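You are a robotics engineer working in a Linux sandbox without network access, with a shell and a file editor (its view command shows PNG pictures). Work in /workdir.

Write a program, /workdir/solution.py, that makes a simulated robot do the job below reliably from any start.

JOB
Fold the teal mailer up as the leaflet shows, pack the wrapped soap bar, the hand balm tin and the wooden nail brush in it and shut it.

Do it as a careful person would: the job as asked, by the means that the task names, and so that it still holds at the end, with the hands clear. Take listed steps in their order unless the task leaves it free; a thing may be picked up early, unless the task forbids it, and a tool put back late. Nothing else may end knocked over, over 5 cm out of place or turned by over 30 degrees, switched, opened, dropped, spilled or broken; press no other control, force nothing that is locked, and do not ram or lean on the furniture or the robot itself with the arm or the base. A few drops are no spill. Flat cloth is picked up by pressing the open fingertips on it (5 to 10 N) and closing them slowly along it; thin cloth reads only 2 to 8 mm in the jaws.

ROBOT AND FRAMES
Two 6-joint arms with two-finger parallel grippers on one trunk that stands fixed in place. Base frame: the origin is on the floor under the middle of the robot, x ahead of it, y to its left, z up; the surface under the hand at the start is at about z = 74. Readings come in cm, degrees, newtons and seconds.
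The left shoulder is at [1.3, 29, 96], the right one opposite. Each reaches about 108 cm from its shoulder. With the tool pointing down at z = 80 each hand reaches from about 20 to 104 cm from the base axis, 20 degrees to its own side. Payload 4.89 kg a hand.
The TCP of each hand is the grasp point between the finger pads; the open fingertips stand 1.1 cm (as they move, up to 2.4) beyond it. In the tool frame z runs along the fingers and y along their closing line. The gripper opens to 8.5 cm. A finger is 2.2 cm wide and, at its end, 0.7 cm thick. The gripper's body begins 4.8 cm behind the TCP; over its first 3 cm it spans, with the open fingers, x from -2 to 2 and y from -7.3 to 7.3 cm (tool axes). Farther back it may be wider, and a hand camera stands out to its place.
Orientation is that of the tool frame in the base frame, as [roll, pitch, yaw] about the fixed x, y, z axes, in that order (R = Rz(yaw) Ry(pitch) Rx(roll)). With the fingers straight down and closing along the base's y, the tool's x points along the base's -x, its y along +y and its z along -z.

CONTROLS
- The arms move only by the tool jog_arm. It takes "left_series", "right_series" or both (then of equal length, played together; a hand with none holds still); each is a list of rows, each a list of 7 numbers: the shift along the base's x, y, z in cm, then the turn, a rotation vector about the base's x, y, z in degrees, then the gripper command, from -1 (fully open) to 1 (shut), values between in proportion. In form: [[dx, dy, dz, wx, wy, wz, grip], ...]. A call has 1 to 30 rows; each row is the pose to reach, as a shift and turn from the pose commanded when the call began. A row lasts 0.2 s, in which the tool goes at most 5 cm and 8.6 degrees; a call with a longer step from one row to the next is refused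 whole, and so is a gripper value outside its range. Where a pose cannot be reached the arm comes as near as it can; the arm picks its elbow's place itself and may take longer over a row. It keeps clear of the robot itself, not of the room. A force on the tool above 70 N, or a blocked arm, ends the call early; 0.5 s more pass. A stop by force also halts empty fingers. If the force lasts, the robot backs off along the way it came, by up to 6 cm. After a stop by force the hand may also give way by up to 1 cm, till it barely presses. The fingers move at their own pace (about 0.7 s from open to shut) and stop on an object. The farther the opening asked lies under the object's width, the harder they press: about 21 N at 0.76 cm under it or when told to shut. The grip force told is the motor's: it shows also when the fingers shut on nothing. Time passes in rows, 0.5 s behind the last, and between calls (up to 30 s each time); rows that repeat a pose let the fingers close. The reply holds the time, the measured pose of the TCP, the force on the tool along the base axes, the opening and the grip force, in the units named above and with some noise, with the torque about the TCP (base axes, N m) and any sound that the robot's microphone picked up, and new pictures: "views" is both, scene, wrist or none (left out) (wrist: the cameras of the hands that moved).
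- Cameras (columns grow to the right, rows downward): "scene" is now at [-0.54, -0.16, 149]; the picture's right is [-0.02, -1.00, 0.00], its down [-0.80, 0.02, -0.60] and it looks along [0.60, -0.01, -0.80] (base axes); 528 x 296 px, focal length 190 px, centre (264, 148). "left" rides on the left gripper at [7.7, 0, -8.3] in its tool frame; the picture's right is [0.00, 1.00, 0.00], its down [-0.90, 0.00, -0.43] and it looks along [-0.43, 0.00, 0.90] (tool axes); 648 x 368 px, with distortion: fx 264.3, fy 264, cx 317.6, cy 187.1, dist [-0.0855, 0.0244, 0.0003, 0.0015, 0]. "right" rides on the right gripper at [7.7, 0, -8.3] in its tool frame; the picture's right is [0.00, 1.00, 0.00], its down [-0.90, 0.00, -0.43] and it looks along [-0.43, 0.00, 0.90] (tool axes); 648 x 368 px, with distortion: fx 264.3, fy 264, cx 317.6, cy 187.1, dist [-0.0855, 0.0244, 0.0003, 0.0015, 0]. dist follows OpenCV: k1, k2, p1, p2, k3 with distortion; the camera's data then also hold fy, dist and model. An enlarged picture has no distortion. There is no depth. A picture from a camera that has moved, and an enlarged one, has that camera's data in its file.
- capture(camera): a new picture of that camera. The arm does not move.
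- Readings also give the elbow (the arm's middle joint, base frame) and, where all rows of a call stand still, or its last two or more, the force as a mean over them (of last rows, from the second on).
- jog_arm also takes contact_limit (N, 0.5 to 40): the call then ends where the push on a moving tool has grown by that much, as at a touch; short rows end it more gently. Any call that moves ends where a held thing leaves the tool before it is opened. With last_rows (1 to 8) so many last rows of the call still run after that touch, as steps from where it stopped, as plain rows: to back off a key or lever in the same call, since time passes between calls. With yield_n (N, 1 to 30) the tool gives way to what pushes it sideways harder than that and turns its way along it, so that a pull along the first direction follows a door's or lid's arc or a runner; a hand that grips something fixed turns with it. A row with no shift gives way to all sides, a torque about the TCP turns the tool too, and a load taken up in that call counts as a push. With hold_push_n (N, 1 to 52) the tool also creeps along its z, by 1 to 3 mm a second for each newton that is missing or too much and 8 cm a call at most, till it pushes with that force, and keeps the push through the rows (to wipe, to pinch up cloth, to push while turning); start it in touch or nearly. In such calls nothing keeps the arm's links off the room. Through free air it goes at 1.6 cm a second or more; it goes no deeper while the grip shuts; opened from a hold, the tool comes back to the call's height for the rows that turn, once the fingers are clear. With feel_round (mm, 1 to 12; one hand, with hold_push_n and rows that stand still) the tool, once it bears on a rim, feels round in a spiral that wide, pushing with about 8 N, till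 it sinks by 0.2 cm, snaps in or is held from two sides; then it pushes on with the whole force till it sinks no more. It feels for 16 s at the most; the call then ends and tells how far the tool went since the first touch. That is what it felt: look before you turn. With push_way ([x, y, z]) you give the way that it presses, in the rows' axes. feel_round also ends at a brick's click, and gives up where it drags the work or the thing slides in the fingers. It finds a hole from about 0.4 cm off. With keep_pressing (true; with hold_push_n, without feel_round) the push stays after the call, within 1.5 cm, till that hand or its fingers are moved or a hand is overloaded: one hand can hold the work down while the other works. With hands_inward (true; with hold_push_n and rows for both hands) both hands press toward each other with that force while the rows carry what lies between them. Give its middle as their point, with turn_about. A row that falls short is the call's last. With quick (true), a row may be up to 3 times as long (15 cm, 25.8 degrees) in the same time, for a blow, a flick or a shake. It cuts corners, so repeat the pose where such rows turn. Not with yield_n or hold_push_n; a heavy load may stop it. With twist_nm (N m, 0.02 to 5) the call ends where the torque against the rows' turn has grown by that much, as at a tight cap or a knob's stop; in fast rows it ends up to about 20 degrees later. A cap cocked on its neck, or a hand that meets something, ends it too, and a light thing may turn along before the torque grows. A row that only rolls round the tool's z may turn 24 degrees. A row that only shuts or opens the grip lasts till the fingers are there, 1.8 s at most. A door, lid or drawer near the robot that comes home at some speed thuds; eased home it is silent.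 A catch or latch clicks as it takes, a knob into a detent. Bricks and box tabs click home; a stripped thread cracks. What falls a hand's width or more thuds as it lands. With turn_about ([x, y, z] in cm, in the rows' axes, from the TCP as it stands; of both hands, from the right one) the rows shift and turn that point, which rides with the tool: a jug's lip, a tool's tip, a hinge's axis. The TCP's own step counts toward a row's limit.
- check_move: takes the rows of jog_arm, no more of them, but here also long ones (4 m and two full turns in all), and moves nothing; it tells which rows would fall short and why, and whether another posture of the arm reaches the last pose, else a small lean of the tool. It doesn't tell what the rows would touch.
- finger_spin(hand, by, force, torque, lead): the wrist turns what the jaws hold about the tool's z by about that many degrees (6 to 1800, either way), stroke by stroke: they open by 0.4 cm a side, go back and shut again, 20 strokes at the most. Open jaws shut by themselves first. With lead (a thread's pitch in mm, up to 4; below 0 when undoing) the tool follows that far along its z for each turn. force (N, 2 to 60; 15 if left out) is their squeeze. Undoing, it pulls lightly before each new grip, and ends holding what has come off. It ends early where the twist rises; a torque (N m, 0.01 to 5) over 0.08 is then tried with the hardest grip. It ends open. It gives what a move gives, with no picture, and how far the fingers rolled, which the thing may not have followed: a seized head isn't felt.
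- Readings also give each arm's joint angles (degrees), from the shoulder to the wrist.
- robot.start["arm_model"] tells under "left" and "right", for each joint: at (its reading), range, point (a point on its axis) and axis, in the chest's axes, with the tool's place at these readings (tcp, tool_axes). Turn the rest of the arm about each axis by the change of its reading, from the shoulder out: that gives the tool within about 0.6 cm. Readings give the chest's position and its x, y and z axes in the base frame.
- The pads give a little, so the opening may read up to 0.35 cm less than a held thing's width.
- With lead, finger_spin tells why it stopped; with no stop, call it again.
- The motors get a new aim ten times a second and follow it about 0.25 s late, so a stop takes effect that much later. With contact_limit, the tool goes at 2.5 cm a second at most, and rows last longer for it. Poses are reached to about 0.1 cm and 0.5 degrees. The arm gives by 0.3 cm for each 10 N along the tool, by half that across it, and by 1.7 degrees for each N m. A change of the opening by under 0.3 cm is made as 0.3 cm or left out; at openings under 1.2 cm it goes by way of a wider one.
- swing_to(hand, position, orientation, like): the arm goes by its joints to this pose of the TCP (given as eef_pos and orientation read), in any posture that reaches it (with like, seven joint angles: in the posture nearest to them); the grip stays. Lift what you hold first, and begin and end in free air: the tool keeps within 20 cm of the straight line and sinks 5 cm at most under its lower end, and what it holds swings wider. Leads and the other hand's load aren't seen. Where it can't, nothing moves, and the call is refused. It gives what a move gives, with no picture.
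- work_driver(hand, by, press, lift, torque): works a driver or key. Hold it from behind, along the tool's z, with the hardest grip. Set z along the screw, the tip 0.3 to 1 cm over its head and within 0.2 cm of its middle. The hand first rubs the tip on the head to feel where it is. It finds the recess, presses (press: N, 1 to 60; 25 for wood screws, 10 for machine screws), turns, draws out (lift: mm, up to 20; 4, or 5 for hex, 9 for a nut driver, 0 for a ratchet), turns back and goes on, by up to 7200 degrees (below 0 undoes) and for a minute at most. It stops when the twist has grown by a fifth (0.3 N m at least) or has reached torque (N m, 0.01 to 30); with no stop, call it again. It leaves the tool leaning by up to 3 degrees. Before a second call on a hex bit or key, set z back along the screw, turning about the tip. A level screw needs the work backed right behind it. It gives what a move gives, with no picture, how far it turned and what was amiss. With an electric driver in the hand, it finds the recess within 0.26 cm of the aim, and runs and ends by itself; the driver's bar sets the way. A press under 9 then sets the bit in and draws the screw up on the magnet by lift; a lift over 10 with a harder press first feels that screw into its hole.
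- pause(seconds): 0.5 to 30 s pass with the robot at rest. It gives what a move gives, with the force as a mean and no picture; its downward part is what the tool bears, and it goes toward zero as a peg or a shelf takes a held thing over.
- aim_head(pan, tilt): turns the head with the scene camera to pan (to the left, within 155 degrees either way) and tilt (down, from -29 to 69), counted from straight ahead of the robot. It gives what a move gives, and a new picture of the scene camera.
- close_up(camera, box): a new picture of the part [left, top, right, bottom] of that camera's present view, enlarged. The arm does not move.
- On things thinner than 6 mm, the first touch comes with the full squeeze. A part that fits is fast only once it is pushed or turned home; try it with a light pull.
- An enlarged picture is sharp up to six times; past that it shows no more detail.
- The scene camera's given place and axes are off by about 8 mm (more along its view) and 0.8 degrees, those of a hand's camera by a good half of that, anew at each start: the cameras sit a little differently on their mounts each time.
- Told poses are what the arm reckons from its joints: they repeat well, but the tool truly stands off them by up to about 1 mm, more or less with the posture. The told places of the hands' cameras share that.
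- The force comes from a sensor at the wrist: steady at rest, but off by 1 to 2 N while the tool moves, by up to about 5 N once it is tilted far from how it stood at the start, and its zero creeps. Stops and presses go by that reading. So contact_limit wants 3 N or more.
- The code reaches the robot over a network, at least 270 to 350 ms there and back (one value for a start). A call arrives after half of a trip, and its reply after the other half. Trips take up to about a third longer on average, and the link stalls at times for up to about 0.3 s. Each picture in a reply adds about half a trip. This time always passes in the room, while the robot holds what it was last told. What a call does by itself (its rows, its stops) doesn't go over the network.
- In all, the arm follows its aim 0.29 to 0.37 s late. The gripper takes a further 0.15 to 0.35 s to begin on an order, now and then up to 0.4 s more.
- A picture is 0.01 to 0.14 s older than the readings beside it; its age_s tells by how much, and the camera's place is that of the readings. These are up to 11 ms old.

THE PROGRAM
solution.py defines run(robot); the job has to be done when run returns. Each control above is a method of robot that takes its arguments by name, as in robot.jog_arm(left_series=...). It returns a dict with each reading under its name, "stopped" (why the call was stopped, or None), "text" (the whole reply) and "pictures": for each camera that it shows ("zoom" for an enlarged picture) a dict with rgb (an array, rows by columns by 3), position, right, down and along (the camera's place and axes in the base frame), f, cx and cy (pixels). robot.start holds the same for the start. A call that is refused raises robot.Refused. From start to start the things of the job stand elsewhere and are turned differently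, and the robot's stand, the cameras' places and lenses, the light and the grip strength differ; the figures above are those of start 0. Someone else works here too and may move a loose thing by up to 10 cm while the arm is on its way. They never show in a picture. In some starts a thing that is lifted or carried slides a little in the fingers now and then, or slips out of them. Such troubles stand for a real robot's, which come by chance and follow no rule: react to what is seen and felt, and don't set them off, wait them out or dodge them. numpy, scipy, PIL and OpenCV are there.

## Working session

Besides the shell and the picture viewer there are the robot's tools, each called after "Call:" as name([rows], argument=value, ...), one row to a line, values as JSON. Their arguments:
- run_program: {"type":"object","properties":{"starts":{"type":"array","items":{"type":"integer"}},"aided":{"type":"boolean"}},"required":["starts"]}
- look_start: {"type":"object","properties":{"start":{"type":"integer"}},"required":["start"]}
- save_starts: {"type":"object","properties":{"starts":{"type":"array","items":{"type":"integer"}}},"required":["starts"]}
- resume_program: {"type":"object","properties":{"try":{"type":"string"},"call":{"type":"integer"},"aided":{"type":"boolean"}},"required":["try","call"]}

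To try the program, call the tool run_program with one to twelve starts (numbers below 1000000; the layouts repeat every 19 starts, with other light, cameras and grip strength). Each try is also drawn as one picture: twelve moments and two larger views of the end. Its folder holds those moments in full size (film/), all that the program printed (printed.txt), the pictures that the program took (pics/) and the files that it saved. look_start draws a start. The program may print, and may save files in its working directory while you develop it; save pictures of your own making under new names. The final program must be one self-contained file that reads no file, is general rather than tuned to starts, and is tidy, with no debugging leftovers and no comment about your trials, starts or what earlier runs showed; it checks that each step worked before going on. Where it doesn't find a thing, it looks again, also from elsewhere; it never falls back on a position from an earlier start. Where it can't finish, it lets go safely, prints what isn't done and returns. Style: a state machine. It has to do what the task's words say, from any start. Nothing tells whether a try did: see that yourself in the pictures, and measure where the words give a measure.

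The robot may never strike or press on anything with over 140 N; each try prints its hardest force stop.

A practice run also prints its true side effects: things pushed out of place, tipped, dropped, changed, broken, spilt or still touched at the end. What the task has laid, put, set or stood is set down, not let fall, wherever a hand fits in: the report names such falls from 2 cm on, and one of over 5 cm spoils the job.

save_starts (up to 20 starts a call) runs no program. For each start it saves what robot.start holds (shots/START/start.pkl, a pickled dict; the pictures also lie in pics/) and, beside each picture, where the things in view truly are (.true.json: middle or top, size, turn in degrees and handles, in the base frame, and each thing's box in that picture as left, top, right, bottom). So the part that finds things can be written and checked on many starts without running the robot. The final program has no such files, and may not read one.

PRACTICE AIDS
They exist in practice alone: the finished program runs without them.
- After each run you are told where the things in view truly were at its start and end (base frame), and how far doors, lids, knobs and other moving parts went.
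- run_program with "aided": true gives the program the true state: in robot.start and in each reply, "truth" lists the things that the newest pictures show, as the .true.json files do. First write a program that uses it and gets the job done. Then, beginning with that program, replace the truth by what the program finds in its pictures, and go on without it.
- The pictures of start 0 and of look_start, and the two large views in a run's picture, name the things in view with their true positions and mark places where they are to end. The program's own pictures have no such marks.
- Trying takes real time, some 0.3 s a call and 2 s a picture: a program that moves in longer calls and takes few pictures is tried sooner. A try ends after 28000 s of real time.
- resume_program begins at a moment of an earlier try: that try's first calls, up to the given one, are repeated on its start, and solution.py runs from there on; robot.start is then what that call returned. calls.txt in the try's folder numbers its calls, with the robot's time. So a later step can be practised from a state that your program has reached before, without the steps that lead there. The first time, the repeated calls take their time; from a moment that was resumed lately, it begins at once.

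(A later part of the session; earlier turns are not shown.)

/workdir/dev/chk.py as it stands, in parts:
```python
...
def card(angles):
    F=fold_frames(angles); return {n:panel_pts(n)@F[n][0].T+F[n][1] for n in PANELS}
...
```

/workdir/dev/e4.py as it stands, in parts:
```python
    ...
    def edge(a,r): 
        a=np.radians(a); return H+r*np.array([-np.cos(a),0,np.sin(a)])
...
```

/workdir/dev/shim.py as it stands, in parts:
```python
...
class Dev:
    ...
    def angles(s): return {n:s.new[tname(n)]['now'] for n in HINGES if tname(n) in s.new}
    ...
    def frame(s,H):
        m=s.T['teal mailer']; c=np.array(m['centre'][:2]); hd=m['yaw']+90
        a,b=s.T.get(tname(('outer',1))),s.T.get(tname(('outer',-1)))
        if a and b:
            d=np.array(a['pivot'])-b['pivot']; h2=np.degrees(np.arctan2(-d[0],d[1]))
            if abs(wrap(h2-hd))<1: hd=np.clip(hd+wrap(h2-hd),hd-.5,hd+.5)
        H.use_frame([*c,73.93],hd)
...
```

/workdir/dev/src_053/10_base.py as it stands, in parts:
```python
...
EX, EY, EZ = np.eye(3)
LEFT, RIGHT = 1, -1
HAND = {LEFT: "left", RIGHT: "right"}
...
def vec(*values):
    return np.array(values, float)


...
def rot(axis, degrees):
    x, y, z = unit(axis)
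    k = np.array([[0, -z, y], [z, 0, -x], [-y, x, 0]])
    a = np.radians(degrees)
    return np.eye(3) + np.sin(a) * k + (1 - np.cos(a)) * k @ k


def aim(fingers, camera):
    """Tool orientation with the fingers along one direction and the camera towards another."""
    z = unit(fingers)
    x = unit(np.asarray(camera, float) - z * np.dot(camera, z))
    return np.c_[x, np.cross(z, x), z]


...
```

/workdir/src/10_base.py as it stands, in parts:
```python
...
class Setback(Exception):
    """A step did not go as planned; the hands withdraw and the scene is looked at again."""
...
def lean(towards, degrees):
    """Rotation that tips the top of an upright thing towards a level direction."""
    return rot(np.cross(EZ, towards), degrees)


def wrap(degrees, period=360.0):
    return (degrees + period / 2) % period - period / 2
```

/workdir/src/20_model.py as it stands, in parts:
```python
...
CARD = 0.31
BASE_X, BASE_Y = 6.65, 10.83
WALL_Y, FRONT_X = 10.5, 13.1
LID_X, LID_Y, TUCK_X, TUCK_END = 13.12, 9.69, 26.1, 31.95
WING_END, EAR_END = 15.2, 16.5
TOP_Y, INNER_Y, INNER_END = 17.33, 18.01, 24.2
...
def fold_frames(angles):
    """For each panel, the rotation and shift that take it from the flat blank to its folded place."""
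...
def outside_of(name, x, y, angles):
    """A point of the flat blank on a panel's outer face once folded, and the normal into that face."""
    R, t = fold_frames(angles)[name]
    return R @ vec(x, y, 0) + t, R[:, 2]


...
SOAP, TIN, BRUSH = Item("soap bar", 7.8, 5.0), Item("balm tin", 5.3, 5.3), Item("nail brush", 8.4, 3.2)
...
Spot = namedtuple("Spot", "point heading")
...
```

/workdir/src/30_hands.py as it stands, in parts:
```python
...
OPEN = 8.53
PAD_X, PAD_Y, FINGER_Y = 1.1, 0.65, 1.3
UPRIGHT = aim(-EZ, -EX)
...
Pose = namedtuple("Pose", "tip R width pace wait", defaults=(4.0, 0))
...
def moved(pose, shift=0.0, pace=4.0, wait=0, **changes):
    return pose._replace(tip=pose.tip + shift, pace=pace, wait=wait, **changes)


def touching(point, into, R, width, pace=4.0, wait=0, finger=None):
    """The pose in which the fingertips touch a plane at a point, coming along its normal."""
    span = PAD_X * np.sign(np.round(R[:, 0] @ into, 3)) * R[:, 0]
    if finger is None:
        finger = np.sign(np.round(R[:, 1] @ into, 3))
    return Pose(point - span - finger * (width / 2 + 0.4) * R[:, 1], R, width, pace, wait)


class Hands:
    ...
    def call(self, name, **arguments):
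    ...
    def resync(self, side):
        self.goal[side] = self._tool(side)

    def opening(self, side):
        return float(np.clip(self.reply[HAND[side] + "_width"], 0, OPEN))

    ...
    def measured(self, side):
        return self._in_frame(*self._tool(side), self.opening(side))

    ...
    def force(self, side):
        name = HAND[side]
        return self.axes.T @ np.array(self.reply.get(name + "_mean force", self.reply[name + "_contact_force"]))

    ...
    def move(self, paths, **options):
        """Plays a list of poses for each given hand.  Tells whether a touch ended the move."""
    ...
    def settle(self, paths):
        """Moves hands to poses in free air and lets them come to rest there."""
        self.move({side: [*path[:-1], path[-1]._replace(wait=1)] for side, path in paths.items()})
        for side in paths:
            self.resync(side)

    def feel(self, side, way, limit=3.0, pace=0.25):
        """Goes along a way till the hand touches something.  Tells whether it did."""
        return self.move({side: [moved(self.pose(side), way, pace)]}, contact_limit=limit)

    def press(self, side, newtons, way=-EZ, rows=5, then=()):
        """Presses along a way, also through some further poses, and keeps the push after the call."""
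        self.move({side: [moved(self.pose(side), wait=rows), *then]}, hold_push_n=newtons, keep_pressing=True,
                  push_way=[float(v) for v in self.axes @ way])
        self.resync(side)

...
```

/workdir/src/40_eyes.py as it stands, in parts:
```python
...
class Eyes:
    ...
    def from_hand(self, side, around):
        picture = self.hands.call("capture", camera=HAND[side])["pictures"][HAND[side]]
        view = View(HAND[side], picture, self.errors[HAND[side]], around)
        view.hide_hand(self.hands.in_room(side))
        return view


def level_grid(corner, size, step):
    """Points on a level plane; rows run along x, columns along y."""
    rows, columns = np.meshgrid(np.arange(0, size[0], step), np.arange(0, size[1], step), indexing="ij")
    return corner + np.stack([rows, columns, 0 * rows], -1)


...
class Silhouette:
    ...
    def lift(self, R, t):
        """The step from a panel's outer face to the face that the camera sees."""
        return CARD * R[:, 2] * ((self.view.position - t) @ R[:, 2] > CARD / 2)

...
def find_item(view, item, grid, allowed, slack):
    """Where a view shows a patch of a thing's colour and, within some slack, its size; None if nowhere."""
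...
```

View /workdir/dev/m.png

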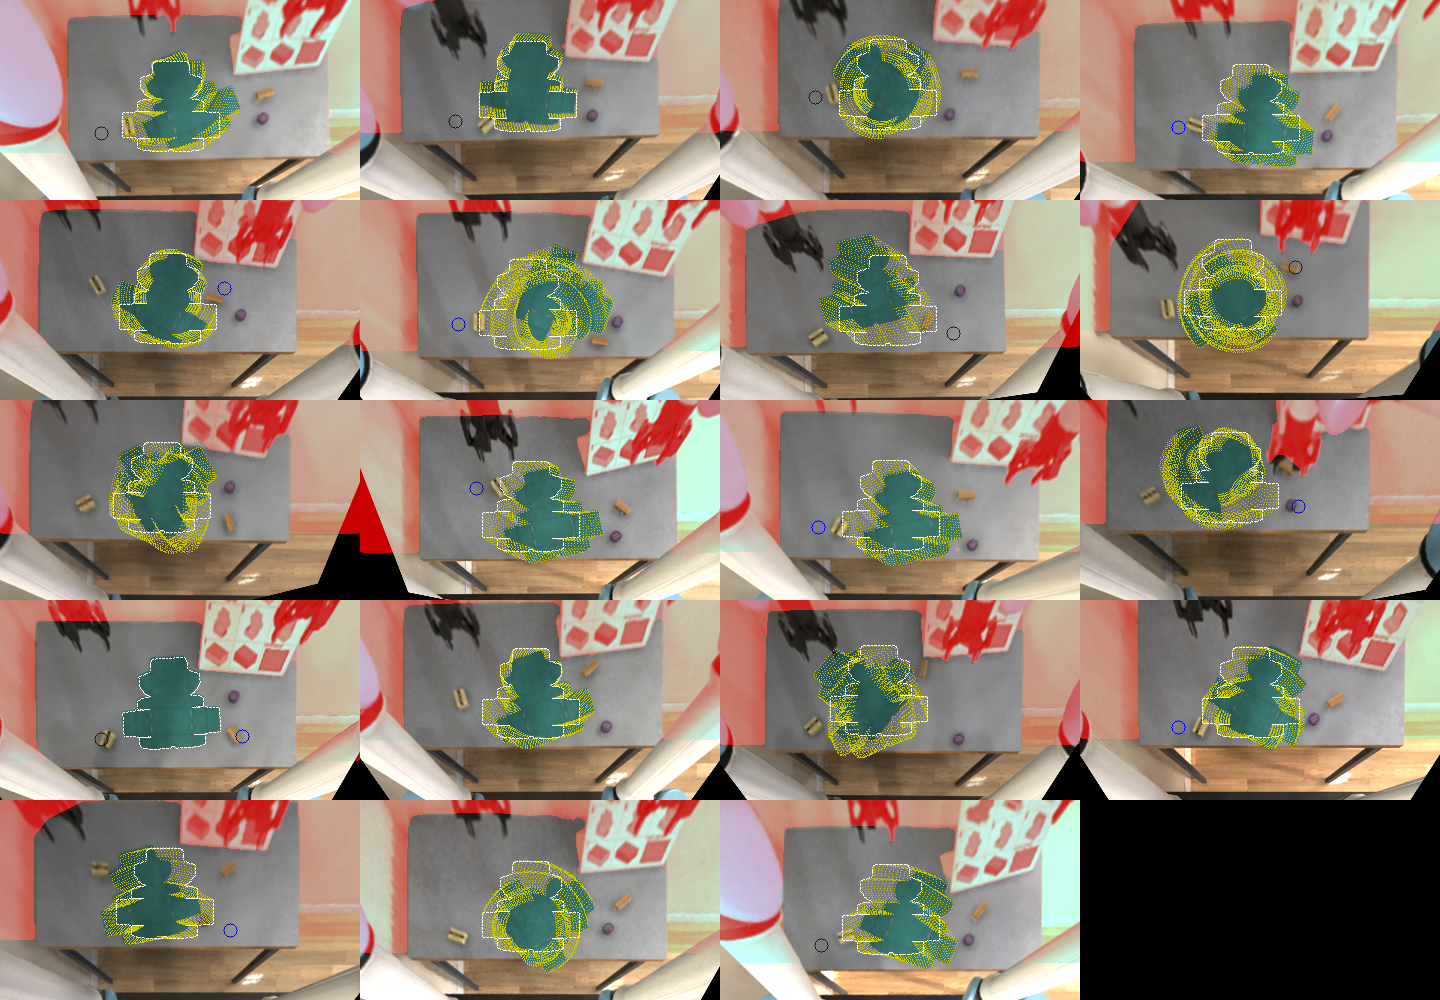

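```bash
cd /workdir; cat > src/50_fold.py <<'E'


# ---------------------------------------------------------------- folding

OVERFOLD = 138.0
DWELL = 3.0


def leaning(side, degrees):
    """A hand that leans out to its own side, its camera uppermost, its fingers spread along X."""
    return lean(side * EY, degrees) @ aim(-EZ, -side * EY)


def standby(side):
    return Pose(vec(-6, side * 27, 20), UPRIGHT, 0.0)


def lookout(side):
    """From here a hand's camera sees the whole mailer."""
    return Pose(vec(0, side * 19, 33), lean(side * EY, 6) @ aim(-EZ, side * EY), 0.0)


def on_card(side, x, y, outward, backward=0.0):
    """The pose in which shut fingers stand on flat card."""
    return touching(vec(x, y, CARD), -EZ, lean(EX, backward) @ leaning(side, outward), 0.0)


def on_base(side, y=2.8):
    """Where a hand holds the base down between the walls, its camera out of the other hand's way."""
    return touching(vec(-0.3, side * y, CARD), -EZ, lean(side * EY, 15) @ aim(-EZ, side * EY), 0.0)


def on_rim(side, x):
    """Where a hand holds the finished tray down by the outer top edge of a side wall, clear of the lid."""
    return Pose(vec(x, side * 11.45, 6.55), lean(side * EY, 30) @ aim(-EZ, side * EY), 0.0)


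def pushing(panel, x, y, angles, R, width, pace=2.0):
    """The pose that pushes on a point of a panel's outer face."""
    return touching(*outside_of(panel, x, y, angles), R, width, pace)


class Grab:
    """Where and how a hand meets the edge of a flap that lies on the table or barely above it.

    edge: the point for the first fingertip; along: the way from it to the second one;
    rise: how far the first one lifts the edge; drift: how the edge shifts while it is raised.
    """

    def __init__(self, edge, inward, along, upright, width, rise, drift, tilt, newtons):
        self.raised = edge[2] > 2.3
        self.edge, self.inward, self.along, self.upright = edge * (1, 1, 0), inward, along, upright
        self.width, self.rise, self.drift, self.tilt, self.newtons = width, rise, drift, tilt, newtons
        self.tilted = lean(-inward, tilt) @ upright
        span = width + PAD_Y
        face, towards = np.sign(upright[:, 0] @ inward), np.sign(upright[:, 1] @ along)
        self.yaw = np.degrees(0.4 / span) * np.sign(np.cross(EZ, along) @ inward)
        self.roll = np.degrees(np.arcsin((rise - 0.1) / span))
        self.first = vec(face * PAD_X, -towards * span / 2, 0)
        self.second = vec(face * PAD_X, towards * span / 2, 0.1 - rise)
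        self.hover = self.pose(self.edge - 1.1 * inward + 0.7 * EZ, self.first, -1)

    def pose(self, point, on_finger, yaw, roll=0.0, tilt=0.0, pace=0.6):
        """The pose with a point of a finger at a place; yaw, roll and tilt are shares of the full angles."""
        R = (lean(-self.inward, tilt * self.tilt) @ rot(np.cross(EZ, self.along), roll * self.roll)
             @ rot(EZ, yaw * self.yaw) @ self.upright)
        return Pose(point - R @ on_finger, R, self.width, pace)


class Folder:
    """The two-handed moves that fold the mailer.  All poses are in the box frame.

    Each move is given the hinge angles as last seen; it starts and ends with both hands at standby.
    """

    def __init__(self, hands):
        self.hands = hands
        self.holder = None

    def withdraw(self, paths):
        """Takes both hands to standby, by way of any given poses."""
        self.hands.move({side: [*paths.get(side, ()), standby(side)] for side in HAND})

    def hold_down(self, side, spot, newtons, other=()):
        """Presses on a spot, while the other hand goes through some poses, and checks that it bears on the card."""
        hands = self.hands
        paths = {side: [moved(spot, -11 * spot.R[:, 2]), moved(spot, -2 * spot.R[:, 2], 3.0), moved(spot, 0.3 * EZ, 1.0, 1)],
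                 -side: other}
        hands.move({hand: path for hand, path in paths.items() if path})
        self.holder = side
        hands.press(side, newtons, rows=7)
        height = hands.measured(side).tip[2] - spot.tip[2]
        if not -1.2 < height < 0.6 or hands.force(side)[2] < 0.5 * newtons:
            raise Setback(f"the holding hand presses with {hands.force(side)[2]:.0f} N at {height:.1f} cm")

    def let_go(self, side):
        """Ends a press.  Returns the pose from which the hand can go anywhere."""
        self.hands.lift(side)
        self.holder = None
        pose = self.hands.pose(side)
        return moved(pose, -9 * pose.R[:, 2])

    def overfold(self, side, arc):
        self.hands.move({side: arc})
        self.hands.call("pause", seconds=DWELL)

    def crease(self, side, arc, wall):
        """Pushes the front or back wall so far over that it springs back no farther than upright."""
        self.hands.move({side: arc})
        self.hands.press(side, 20, outside_of(wall, 0, 0, {wall: 145})[1], 18)

    def get_under(self, side, grab, holding, newtons, beneath):
        """Holds the mailer down with the other hand and gets the fingertips under a flap.

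        Under a raised flap they go straight to the pose beneath it.  Else the first fingertip is set against
        the cut edge and lifts it a little by friction as the hand rolls; the second one, still on the table,
        then takes the edge on its face.
        """
        hands = self.hands

        def now():
            pose = hands.measured(side)
            return pose.tip + pose.R @ grab.first

        first = moved(beneath, -8 * grab.inward, 2.0) if grab.raised else grab.hover
        self.hold_down(-side, holding, newtons, [moved(first, 11 * EZ), moved(first, 2.5 * EZ, 3.0), moved(first, 0, 1.0, 1)])
        if grab.raised:
            hands.move({side: [beneath]})
            return
        if not hands.feel(side, -1.6 * EZ) or now()[2] > 0.9:
            raise Setback("the table was not felt beside the flap")
        hands.move({side: [grab.pose(grab.edge - 0.35 * grab.inward + (now()[2] + 0.04) * EZ, grab.first, -1, pace=0.3)]})
        hands.press(side, grab.newtons, grab.inward, 8)
        start = now()
        if abs((start - grab.edge) @ grab.inward) > 1.2:
            raise Setback("the flap's edge was not felt")
        start += 0.12 * grab.inward
        roll = [grab.pose(start + k * grab.rise * EZ, grab.first, -1, k, pace=0.5) for k in (0, 0.33, 0.66, 1)]
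        level = grab.pose(start + grab.rise * EZ, grab.first, 0, 1)
        taken = level.tip + level.R @ grab.second + 0.05 * grab.inward
        tilting = [grab.pose(taken + k * 1.7 * EZ + k * (0.4 + 0.6 * k) * grab.drift * grab.inward, grab.second, 1, 1, k)
                   for k in (0, 0.5, 1)]
        last = grab.pose(taken + 1.9 * EZ + (grab.drift + 0.9) * grab.inward, grab.second, 0, 0, 1)
        hands.move({side: roll + [level] + tilting + [last]})

    def front_wall(self, angles):
        grab = Grab(outside_of("front", -FRONT_X, -3.6, angles)[0], EX, EY, UPRIGHT, 6.6, 1.1, 0.6, 38, 10)

        def on_wall(angle):
            shut = np.interp(angle, (45, 110), (0, 1))
            return pushing("front", -11.7, 2.4 * shut, {"front": angle}, grab.tilted, grab.width * (1 - shut))

        first = max(angles["front"] - 14, 20) if grab.raised else 45
        self.get_under(LEFT, grab, on_card(RIGHT, 3.0, -1, 20, 25), 36, on_wall(first))
        if not grab.raised:
            self.hands.move({LEFT: [on_wall(45), on_wall(58)]})
            self.expect_load(LEFT, "front wall")
        self.crease(LEFT, [on_wall(a) for a in np.linspace(first if grab.raised else 58, OVERFOLD - 3, 7)], "front")
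        back = [on_wall(a)._replace(width=0.0) for a in (128, 112, 96, 80, 64)]
        self.hands.move({LEFT: back + [moved(back[-1], vec(-3, 0, 8))]})
        self.withdraw({RIGHT: [self.let_go(RIGHT)]})

    def expect_load(self, side, what):
        """Checks that a hand that should be lifting a flap does bear on it."""

    def raise_lid(self, angles):
        """Reaches under the left wing up to its crease and lifts the lid and the back wall off the table."""
        grab = Grab(outside_of(("wing", LEFT), 19.6, WING_END, angles)[0], -EY, EX, leaning(LEFT, 0), 2.6, 1.1, 0.7, 48, 7)

        def on_crease(angle):
            R = rot(grab.tilted[:, 0], -0.55 * angle) @ grab.tilted
            turn = rot(-EY, angle)
            point = BASE_X * EX + turn @ vec(21.0 - BASE_X, LID_Y + 1.3, 1.1)
            return Pose(point - PAD_X * turn @ R[:, 0], turn @ R, 1.0, 1.2)

        first = max(angles["back"] - 10, 3) if grab.raised else 5
        rise = [on_crease(a) for a in (first, *np.linspace(first + 7, 80, 7))]
        self.get_under(LEFT, grab, on_card(RIGHT, -0.4, -3, 35), 46, rise[0])
        self.hands.move({LEFT: rise})
        away = moved(on_crease(22), 9 * EY)
        self.hands.move({LEFT: [on_crease(a) for a in (68, 56, 44, 32, 22)] + [away]})
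        self.withdraw({LEFT: [moved(away, vec(-3, 7, 10))], RIGHT: [self.let_go(RIGHT)]})

    def back_wall(self, angles):
        """Swings the raised lid over the base, then creases the back wall by pressing on the wall itself."""
        def behind(angle):
            x = np.interp(angle, (42, 90, 105, 115, 125), (21, 19, 17.5, 15, 12.1))
            R = lean(EX, 15) @ leaning(LEFT, np.interp(angle, (75, 90), (45, 35)))
            return pushing("lid" if x > LID_X else "back", x, np.interp(angle, (22, 105), (9, 7)),
                           {**angles, "back": angle}, R, 0.0, 3.0 if angle < 110 else 1.5)

        first = max(angles["back"] - 22, 10)
        outside = moved(behind(first), 11 * EY)
        self.hold_down(RIGHT, on_card(RIGHT, 0, -20.5, 40), 30, [moved(outside, vec(-3, 7, 9)), outside])
        arc = [behind(a) for a in (first, *np.linspace(first + 10, 105, 5), 115, 125, OVERFOLD - 3)]
        self.crease(LEFT, arc, "back")
        away = moved(behind(62), vec(0, 14, 1))
        self.hands.move({LEFT: [behind(a) for a in (125, 115, 105, 90, 75, 62)] + [away]})
        self.withdraw({LEFT: [moved(away, vec(-5, 7, 3))], RIGHT: [self.let_go(RIGHT)]})

    def ears(self, side, angles):
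        hands = self.hands
        R = lean(-EX, 20) @ lean(side * EY, 45) @ UPRIGHT
        arcs = [[pushing(ear, x, side * 15.0, {**angles, ear: a}, R, 0.0)
                 for a in (min(angles[ear], 0) - 20, *np.linspace(10, OVERFOLD - 3, 7))]
                for ear, x in ((("front ear", side), -10.0), (("back ear", side), 10.0)) if angles[ear] < 60]
        outside = [moved(arc[0], vec(0, side * 6, 2)) for arc in arcs]
        self.hold_down(-side, on_base(-side, 4.0), 24, [moved(outside[0], 9 * EZ), outside[0]])
        for arc, out in zip(arcs, outside):
            self.overfold(side, [out] + arc)
            hands.move({side: [arc[-2], arc[-3], arc[-4], moved(arc[-4], side * 7 * EY)]})
        self.withdraw({side: [moved(hands.pose(side), vec(-3, side * 2, 8))], -side: [self.let_go(-side)]})

    def side_wall(self, side, angles):
        """Raises an outer side wall, with the panels beyond it, so that it stays half up."""
        outer, top, inner = ((name, side) for name in ("outer", "top", "inner"))
        grab = Grab(outside_of(inner, -3.6, side * 24.4, angles)[0], -side * EY, EX, leaning(side, 0), 6.6, 1.2, 0.45, 48, 7)

        def beneath(angle):
            point, _ = outside_of(inner, -1.5, side * 22.6, {outer: angle})
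            return Pose(point - PAD_X * grab.tilted[:, 0], grab.tilted, 2.0, 1.2)

        first = np.clip(angles[outer] - 8, 9.5, 30) if grab.raised else 16
        self.get_under(side, grab, on_base(-side), 34, beneath(first))
        upper = [pushing(inner, -1.5, side * 22.6, {outer: a}, grab.tilted, 2.0) for a in (55, 70, 85)]
        last = pushing(inner, -1.5, side * 19.5, {outer: 94, top: 10, inner: 6}, grab.tilted, 2.0)
        self.overfold(side, [beneath(a) for a in np.linspace(first, 42, 4)] + upper + [last])
        self.hands.move({side: upper[::-1] + [beneath(42), moved(beneath(42), vec(0, side * 6, 1))]})
        self.withdraw({side: [moved(beneath(42), vec(0, side * 8, 8))], -side: [self.let_go(-side)]})

    def roll_side(self, side, angles):
        """Rolls the inner wall over the ears and pinches it against the outer wall, its tabs at their slots."""
        hands = self.hands
        hinges = [(name, side) for name in ("outer", "top", "inner")]

        def rolling(state, down, tilt, width=None, pace=0.5, wait=0):
            """One fingertip so far down the inner wall; with no width, the other one on the outer wall."""
            R = lean(side * EY, tilt) @ lean(-EX, 10) @ UPRIGHT
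            across = R[:, 1] * np.sign(R[1, 1]) * side
            point, _ = outside_of(hinges[2], -0.5, side * (INNER_Y + down), dict(zip(hinges, state)))
            if width is None:
                width = (BASE_Y + 0.15 - abs(point[1])) / abs(across[1])
            return Pose(point + across * width / 2, R, width, pace, wait)

        start = moved(rolling((33, 0, 0), 2.0, 48, 4.5), vec(0, side * 1.0, 0), 2.0)
        self.hold_down(-side, on_base(-side), 24, [moved(start, vec(0, side * 9, 10)), moved(start, vec(0, side * 7, 0.5))])
        over = [rolling(state, 2.0, 48, 4.5, 1.5) for state in
                ((50, 0, 0), (65, 0, 0), (80, 0, 0), (90, 5, 5), (90, 20, 20), (90, 30, 38))]
        inward = [rolling((90, top, inner), 5.6, tilt, pace=1.0) for top, inner, tilt in
                  ((72, 24, 26), (76, 35, 15), (80, 47, 5), (84, 58, 0), (86, 68, 0))]
        hands.move({side: [start, *over, rolling((90, 33, 52), 1.8, 48)]})
        hands.move({side: [rolling((90, 70, 24), 2.0, 44), *inward]})
        clear = self.let_go(-side)
        pinch = rolling((90, 72, 106), 5.25, 0, 1.15, 0.25, 1)
        hands.move({side: [rolling((90, 80, 88), 5.45, 0), pinch, moved(pinch, wait=5, width=0.3), moved(pinch, wait=4)]})
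        hands.move({side: [moved(pinch, -0.8 * EZ, 0.2, 3)]})
        hands.move({side: [moved(pinch, 0.0, 0.3, 3, width=6.0), moved(pinch, 9 * EZ, 2.0, width=6.0)]})
        self.withdraw({side: [moved(pinch, 14 * EZ, width=6.0)], -side: [clear]})

    def press_home(self, side, angles):
        """Presses on a rolled side wall to drive its tabs into their slots."""
        strip = Pose(vec(0, side * 10.5, 7.05), lean(-EX, 10) @ UPRIGHT, 0.0)
        self.hands.move({side: [moved(strip, 7 * EZ), moved(strip, 0.6 * EZ, 1.5)]})
        self.hands.press(side, 34, rows=12)
        self.withdraw({side: [self.let_go(side)]})

    def wing(self, side, angles):
        """Turns a wing of the lid in with the front finger and creases it sharply against the lid with both."""
        hands = self.hands
        wing = "wing", side

        def turning(angle, width, pace=1.5):
            R = rot(EZ, -side * 12) @ leaning(side, 52)
            point, _ = outside_of(wing, 19.6, side * (LID_Y + 4.3), {**angles, wing: angle})
            return Pose(point + R[:, 1] * np.sign(R[0, 1]) * width / 2 - 0.8 * R[:, 0], R, width, pace)

        arc = [turning(a, 5.6) for a in (-25, *np.linspace(10, 125, 7))]
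        outside = moved(arc[0], vec(0, side * 7, 2))
        spot = touching(vec(-2, -side * 3.0, CARD), -EZ, lean(-side * EY, 10) @ UPRIGHT, 0.0)
        self.hold_down(-side, spot, 24, [moved(outside, vec(-8, side * 3, 4)), outside])
        near = turning(138, 3.3, 0.5)
        self.overfold(side, arc + [near, moved(near, vec(0.3, 0, 0), width=0.55, wait=4)])
        hands.move({side: [moved(near, wait=3), *arc[:-5:-1], moved(arc[-4], side * 7 * EY)]})
        self.withdraw({-side: [self.let_go(-side)]})

    def kink_tuck(self, side, angles):
        """Takes the upright tuck flap loosely between the fingers and turns it forward about its crease."""
        hands = self.hands

        def fork(angle, width, out=0.0, pace=1.5, wait=0):
            R, t = fold_frames({**angles, "tuck": angle})["tuck"]
            fingers = rot(EZ, side * 15) @ -EX
            tool = aim(fingers, -side * EY)
            return Pose(R @ (vec(TUCK_X + 1.8, side * 3.0, CARD / 2) - out * fingers) + t, R @ tool, width, pace, wait)

        above = fork(0, 6.0, 7.0, 4.0)
        self.hold_down(-side, on_rim(-side, -2.5), 30, [moved(above, vec(-8, side * 5, 0)), above])
        hands.move({side: [fork(0, 6.0), fork(0, 0.6, wait=4)]})
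        self.overfold(side, [fork(a, 0.6) for a in np.linspace(12, 70, 6)])
        hands.move({side: [fork(52, 0.6), fork(38, 0.6), fork(38, 3.0, wait=3), fork(38, 3.0, 8.0, 2.5)]})
        self.withdraw({side: [moved(hands.pose(side), vec(-5, side * 10, 0))], -side: [self.let_go(-side)]})

    def fold_tuck(self, side, angles):
        """Leads the edge of the kinked tuck flap down round its crease, so that the lid stays upright."""
        hands = self.hands

        def on_edge(angle):
            R = lean(-EX, np.interp(angle, (60, OVERFOLD), (12, 42))) @ UPRIGHT
            return Pose(outside_of("tuck", TUCK_END, side * 3.0, {**angles, "tuck": angle})[0] + 0.1 * R[:, 0], R, 0.0, 1.0)

        above = moved(on_edge(angles["tuck"]), 1.5 * EZ, 2.0)
        self.hold_down(-side, on_rim(-side, -2.5), 30, [moved(above, vec(-6, side * 6, 3)), above])
        self.overfold(side, [on_edge(a) for a in np.linspace(angles["tuck"], OVERFOLD - 8, 10)])
        back = [on_edge(a) for a in (115, 100, 85, 70)]
        hands.move({side: back + [moved(back[-1], vec(-3, 0, 3))]})
        self.withdraw({side: [moved(hands.pose(side), vec(-3, side * 10, 0))], -side: [self.let_go(-side)]})

    def shut_lid(self, side, angles):
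        """Holds the corner between lid and tuck flap with two fingertips and swings the flap in behind the front wall."""
        hands = self.hands

        def astride(lid, tuck, slack=0.0, pace=1.0):
            state = {**angles, "lid": max(lid, angles["lid"]), "tuck": tuck}
            front, _ = outside_of("tuck", TUCK_X + 3.2, side * 2.0, state)
            behind, into = outside_of("lid", TUCK_X, side * 2.0, state)
            R = lean(-EX, max(0, angles["back"] + state["lid"] + tuck / 2 - 180)) @ leaning(side, 0)
            across = R[:, 1] * np.sign(R[0, 1])
            width = (behind - front) @ into / (across @ into) + slack
            return Pose(front + across * width / 2, R, width, pace)

        def on_lid(lid, tilt, width):
            point, _ = outside_of("lid", TUCK_X - 3.2, side * 2.0, {**angles, "lid": lid})
            R = lean(-EX, tilt) @ leaning(side, 0)
            return Pose(point - R[:, 1] * np.sign(R[0, 1]) * width / 2, R, width, 0.5)

        start = astride(-90, angles["tuck"] - 8, 1.5)
        above = moved(start, 4 * EZ)
        self.hold_down(-side, on_rim(-side, -3.5), 30, [moved(above, vec(-4, side * 8, 1)), above])
        hands.move({side: [start, astride(-90, 95, 1.5), astride(10, 104, 1.0)]})
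        closing = [astride(20, 110, 0.5), astride(32, 114, 0.1), astride(42, 116), astride(52, 117), astride(60, 117),
                   astride(67, 115, pace=0.5), astride(74, 108, pace=0.5),
                   on_lid(76, 26, 4.8), on_lid(81, 12, 5.4), on_lid(86, 0, 5.4)]
        if hands.move({side: closing}, contact_limit=18):
            raise Setback("the lid met an obstacle")
        hands.move({side: [on_lid(179 - angles["back"], 0, 5.4)]})
        hands.press(side, 10, rows=12)
        self.withdraw({side: [self.let_go(side)], -side: [self.let_go(-side)]})

    def back_off(self):
        """Frees both hands from wherever they are, the holding one last."""
        hands = self.hands
        for side in sorted(HAND, key=lambda side: side == self.holder):
            hands.resync(side)
            pose = hands.pose(side)
            if pose.tip[2] < 24:
                width = min(OPEN, pose.width + 4) if pose.width > 0.25 else 0.0
                hands.settle({side: [moved(pose, -0.6 * pose.R[:, 2], wait=3, width=width),
                                     moved(pose, -9 * pose.R[:, 2] + 2 * EZ, 1.2, width=width)]})
        self.holder = None
E
cat > src/60_pack.py <<'E'


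# ---------------------------------------------------------------- packing

GRIP_HEIGHT = 0.8
CARRY = lean(-EX, 24) @ UPRIGHT


class Packer:
    """Picks things up across their width, with the hand leaning towards its camera, and sets them down."""

    def __init__(self, hands, eyes):
        self.hands, self.eyes = hands, eyes

    def in_frame(self, spot):
        hands = self.hands
        return Spot((spot.point - hands.origin) @ hands.axes * (1, 1, 0),
                    spot.heading - np.degrees(np.arctan2(hands.axes[1, 0], hands.axes[0, 0])))

    def sight(self, side, item, spot):
        """Goes above a thing and measures where it lies.  Returns the spot and which way to hold the hand."""
        hands = self.hands
        for _ in range(3):
            spot = Spot(spot.point, wrap(spot.heading + side * 10, 180) - side * 10)
            point, heading = self.in_frame(spot)
            hands.settle({side: [Pose(point + 15 * EZ, rot(EZ, heading) @ UPRIGHT, min(OPEN, item.width + 3.2))]})
            view = self.eyes.from_hand(side, spot.point)
            seen = find_item(view, item, level_grid(spot.point - vec(17, 17, 0), (34, 34), 0.125), True, 1.3)
            if seen is None:
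                raise Setback(f"the {item.name} is not where it was seen")
            seen = Spot(seen.point, spot.heading + (0 if item is TIN else wrap(seen.heading - spot.heading, 180)))
            if np.linalg.norm(seen.point - spot.point) < 4 and abs(seen.heading - spot.heading) < 25:
                return seen
            spot = seen
        raise Setback(f"the {item.name} could not be measured")

    def pick(self, side, item, spot):
        """Takes a thing from the table.  Returns the pose in which it was gripped."""
        hands = self.hands
        point, heading = self.in_frame(self.sight(side, item, spot))
        grip = Pose(point + GRIP_HEIGHT * EZ, rot(EZ, heading) @ CARRY, hands.width[side], 0.5)
        hands.move({side: [moved(grip, 6 * EZ), moved(grip, 2.6 * EZ, 2.0)]})
        if hands.move({side: [grip]}, contact_limit=5):
            raise Setback(f"a finger came down on something beside the {item.name}")
        grip = moved(grip, width=item.width - 1.0)
        hands.move({side: [moved(grip, wait=5)]})
        if not item.width - 0.7 < hands.opening(side) < item.width + 0.6:
            raise Setback(f"the fingers closed to {hands.opening(side):.1f} cm on the {item.name}")
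        hands.carrying = True
        return grip

    def set_down(self, side, item, pose):
        """Lowers the held thing from just above a pose till it touches, and lets go of it."""
        hands = self.hands
        if hands.opening(side) < item.width - 0.8:
            raise Setback(f"the {item.name} has slipped out of the fingers")
        if not hands.move({side: [moved(pose, -0.5 * EZ, 0.25)]}, contact_limit=3):
            raise Setback(f"the {item.name} did not touch down")
        self.release(side, item)

    def release(self, side, item):
        hands = self.hands
        hands.carrying = False
        hands.move({side: [moved(hands.pose(side), 0.1 * EZ, wait=4, width=item.width + 0.6)]})

    def put_aside(self, side, item, spot, target):
        hands = self.hands
        grip = self.pick(side, item, spot)
        there = grip._replace(tip=self.in_frame(target).point + GRIP_HEIGHT * EZ)
        hands.move({side: [moved(grip, 2.8 * EZ, 1.0), moved(there, 2.8 * EZ, 2.5), moved(there, 1.2 * EZ, 1.0)]})
        self.set_down(side, item, there)
        hands.move({side: [moved(hands.pose(side), 4 * EZ, 1.5), moved(hands.pose(side), 15 * EZ)]})

    def put_in(self, side, item, spot, x, y):
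        """Sets a thing down in the tray, where the hand has room, and pushes it sideways to its place."""
        hands = self.hands
        grip = self.pick(side, item, spot)
        inside = Pose(vec(x, np.clip(y, -2.8, 2.8), GRIP_HEIGHT), CARRY, grip.width)
        over = inside._replace(tip=vec(min(x, -1.3), inside.tip[1], 8.6))
        before = moved(over, vec(-5, 0, 0), 2.5)
        beside = moved(before, vec(0, np.sign(grip.tip[1]) * 18 - before.tip[1], 0), 2.5)
        hands.move({side: [moved(grip, 2.8 * EZ, 1.0), moved(beside, -3.5 * EZ, 2.5), moved(beside, 0, 2.0),
                           before, moved(over, 0, 1.5)]})
        if hands.move({side: [moved(inside, 1.6 * EZ, 0.5)]}, contact_limit=6):
            raise Setback(f"the {item.name} met something on its way into the tray")
        self.set_down(side, item, inside)
        path = [moved(hands.pose(side), 2.8 * EZ, 1.0)]
        if y != inside.tip[1]:
            behind = np.sign(y) * (item.width / 2 + FINGER_Y)
            start = Pose(vec(x, inside.tip[1] - behind - np.sign(y) * 0.9, 1.2), CARRY, 0.0, 1.0)
            end = start._replace(tip=vec(x, y - behind, 1.2))
            path += [moved(start, 2.6 * EZ, 1.5, 3), start, moved(end, 0, 0.7, 1), moved(end, vec(0, -np.sign(y), 2.6), 1.0)]
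        last = path[-1]
        out = last._replace(tip=vec(over.tip[0], last.tip[1], over.tip[2]), pace=1.5)
        hands.move({side: path + [out, moved(out, vec(-6, 0, 1), 2.5)]})
        hands.move({side: [moved(out, vec(-9, side * 10, 8)), standby(side)]})
E
```

```text
(no output)
```

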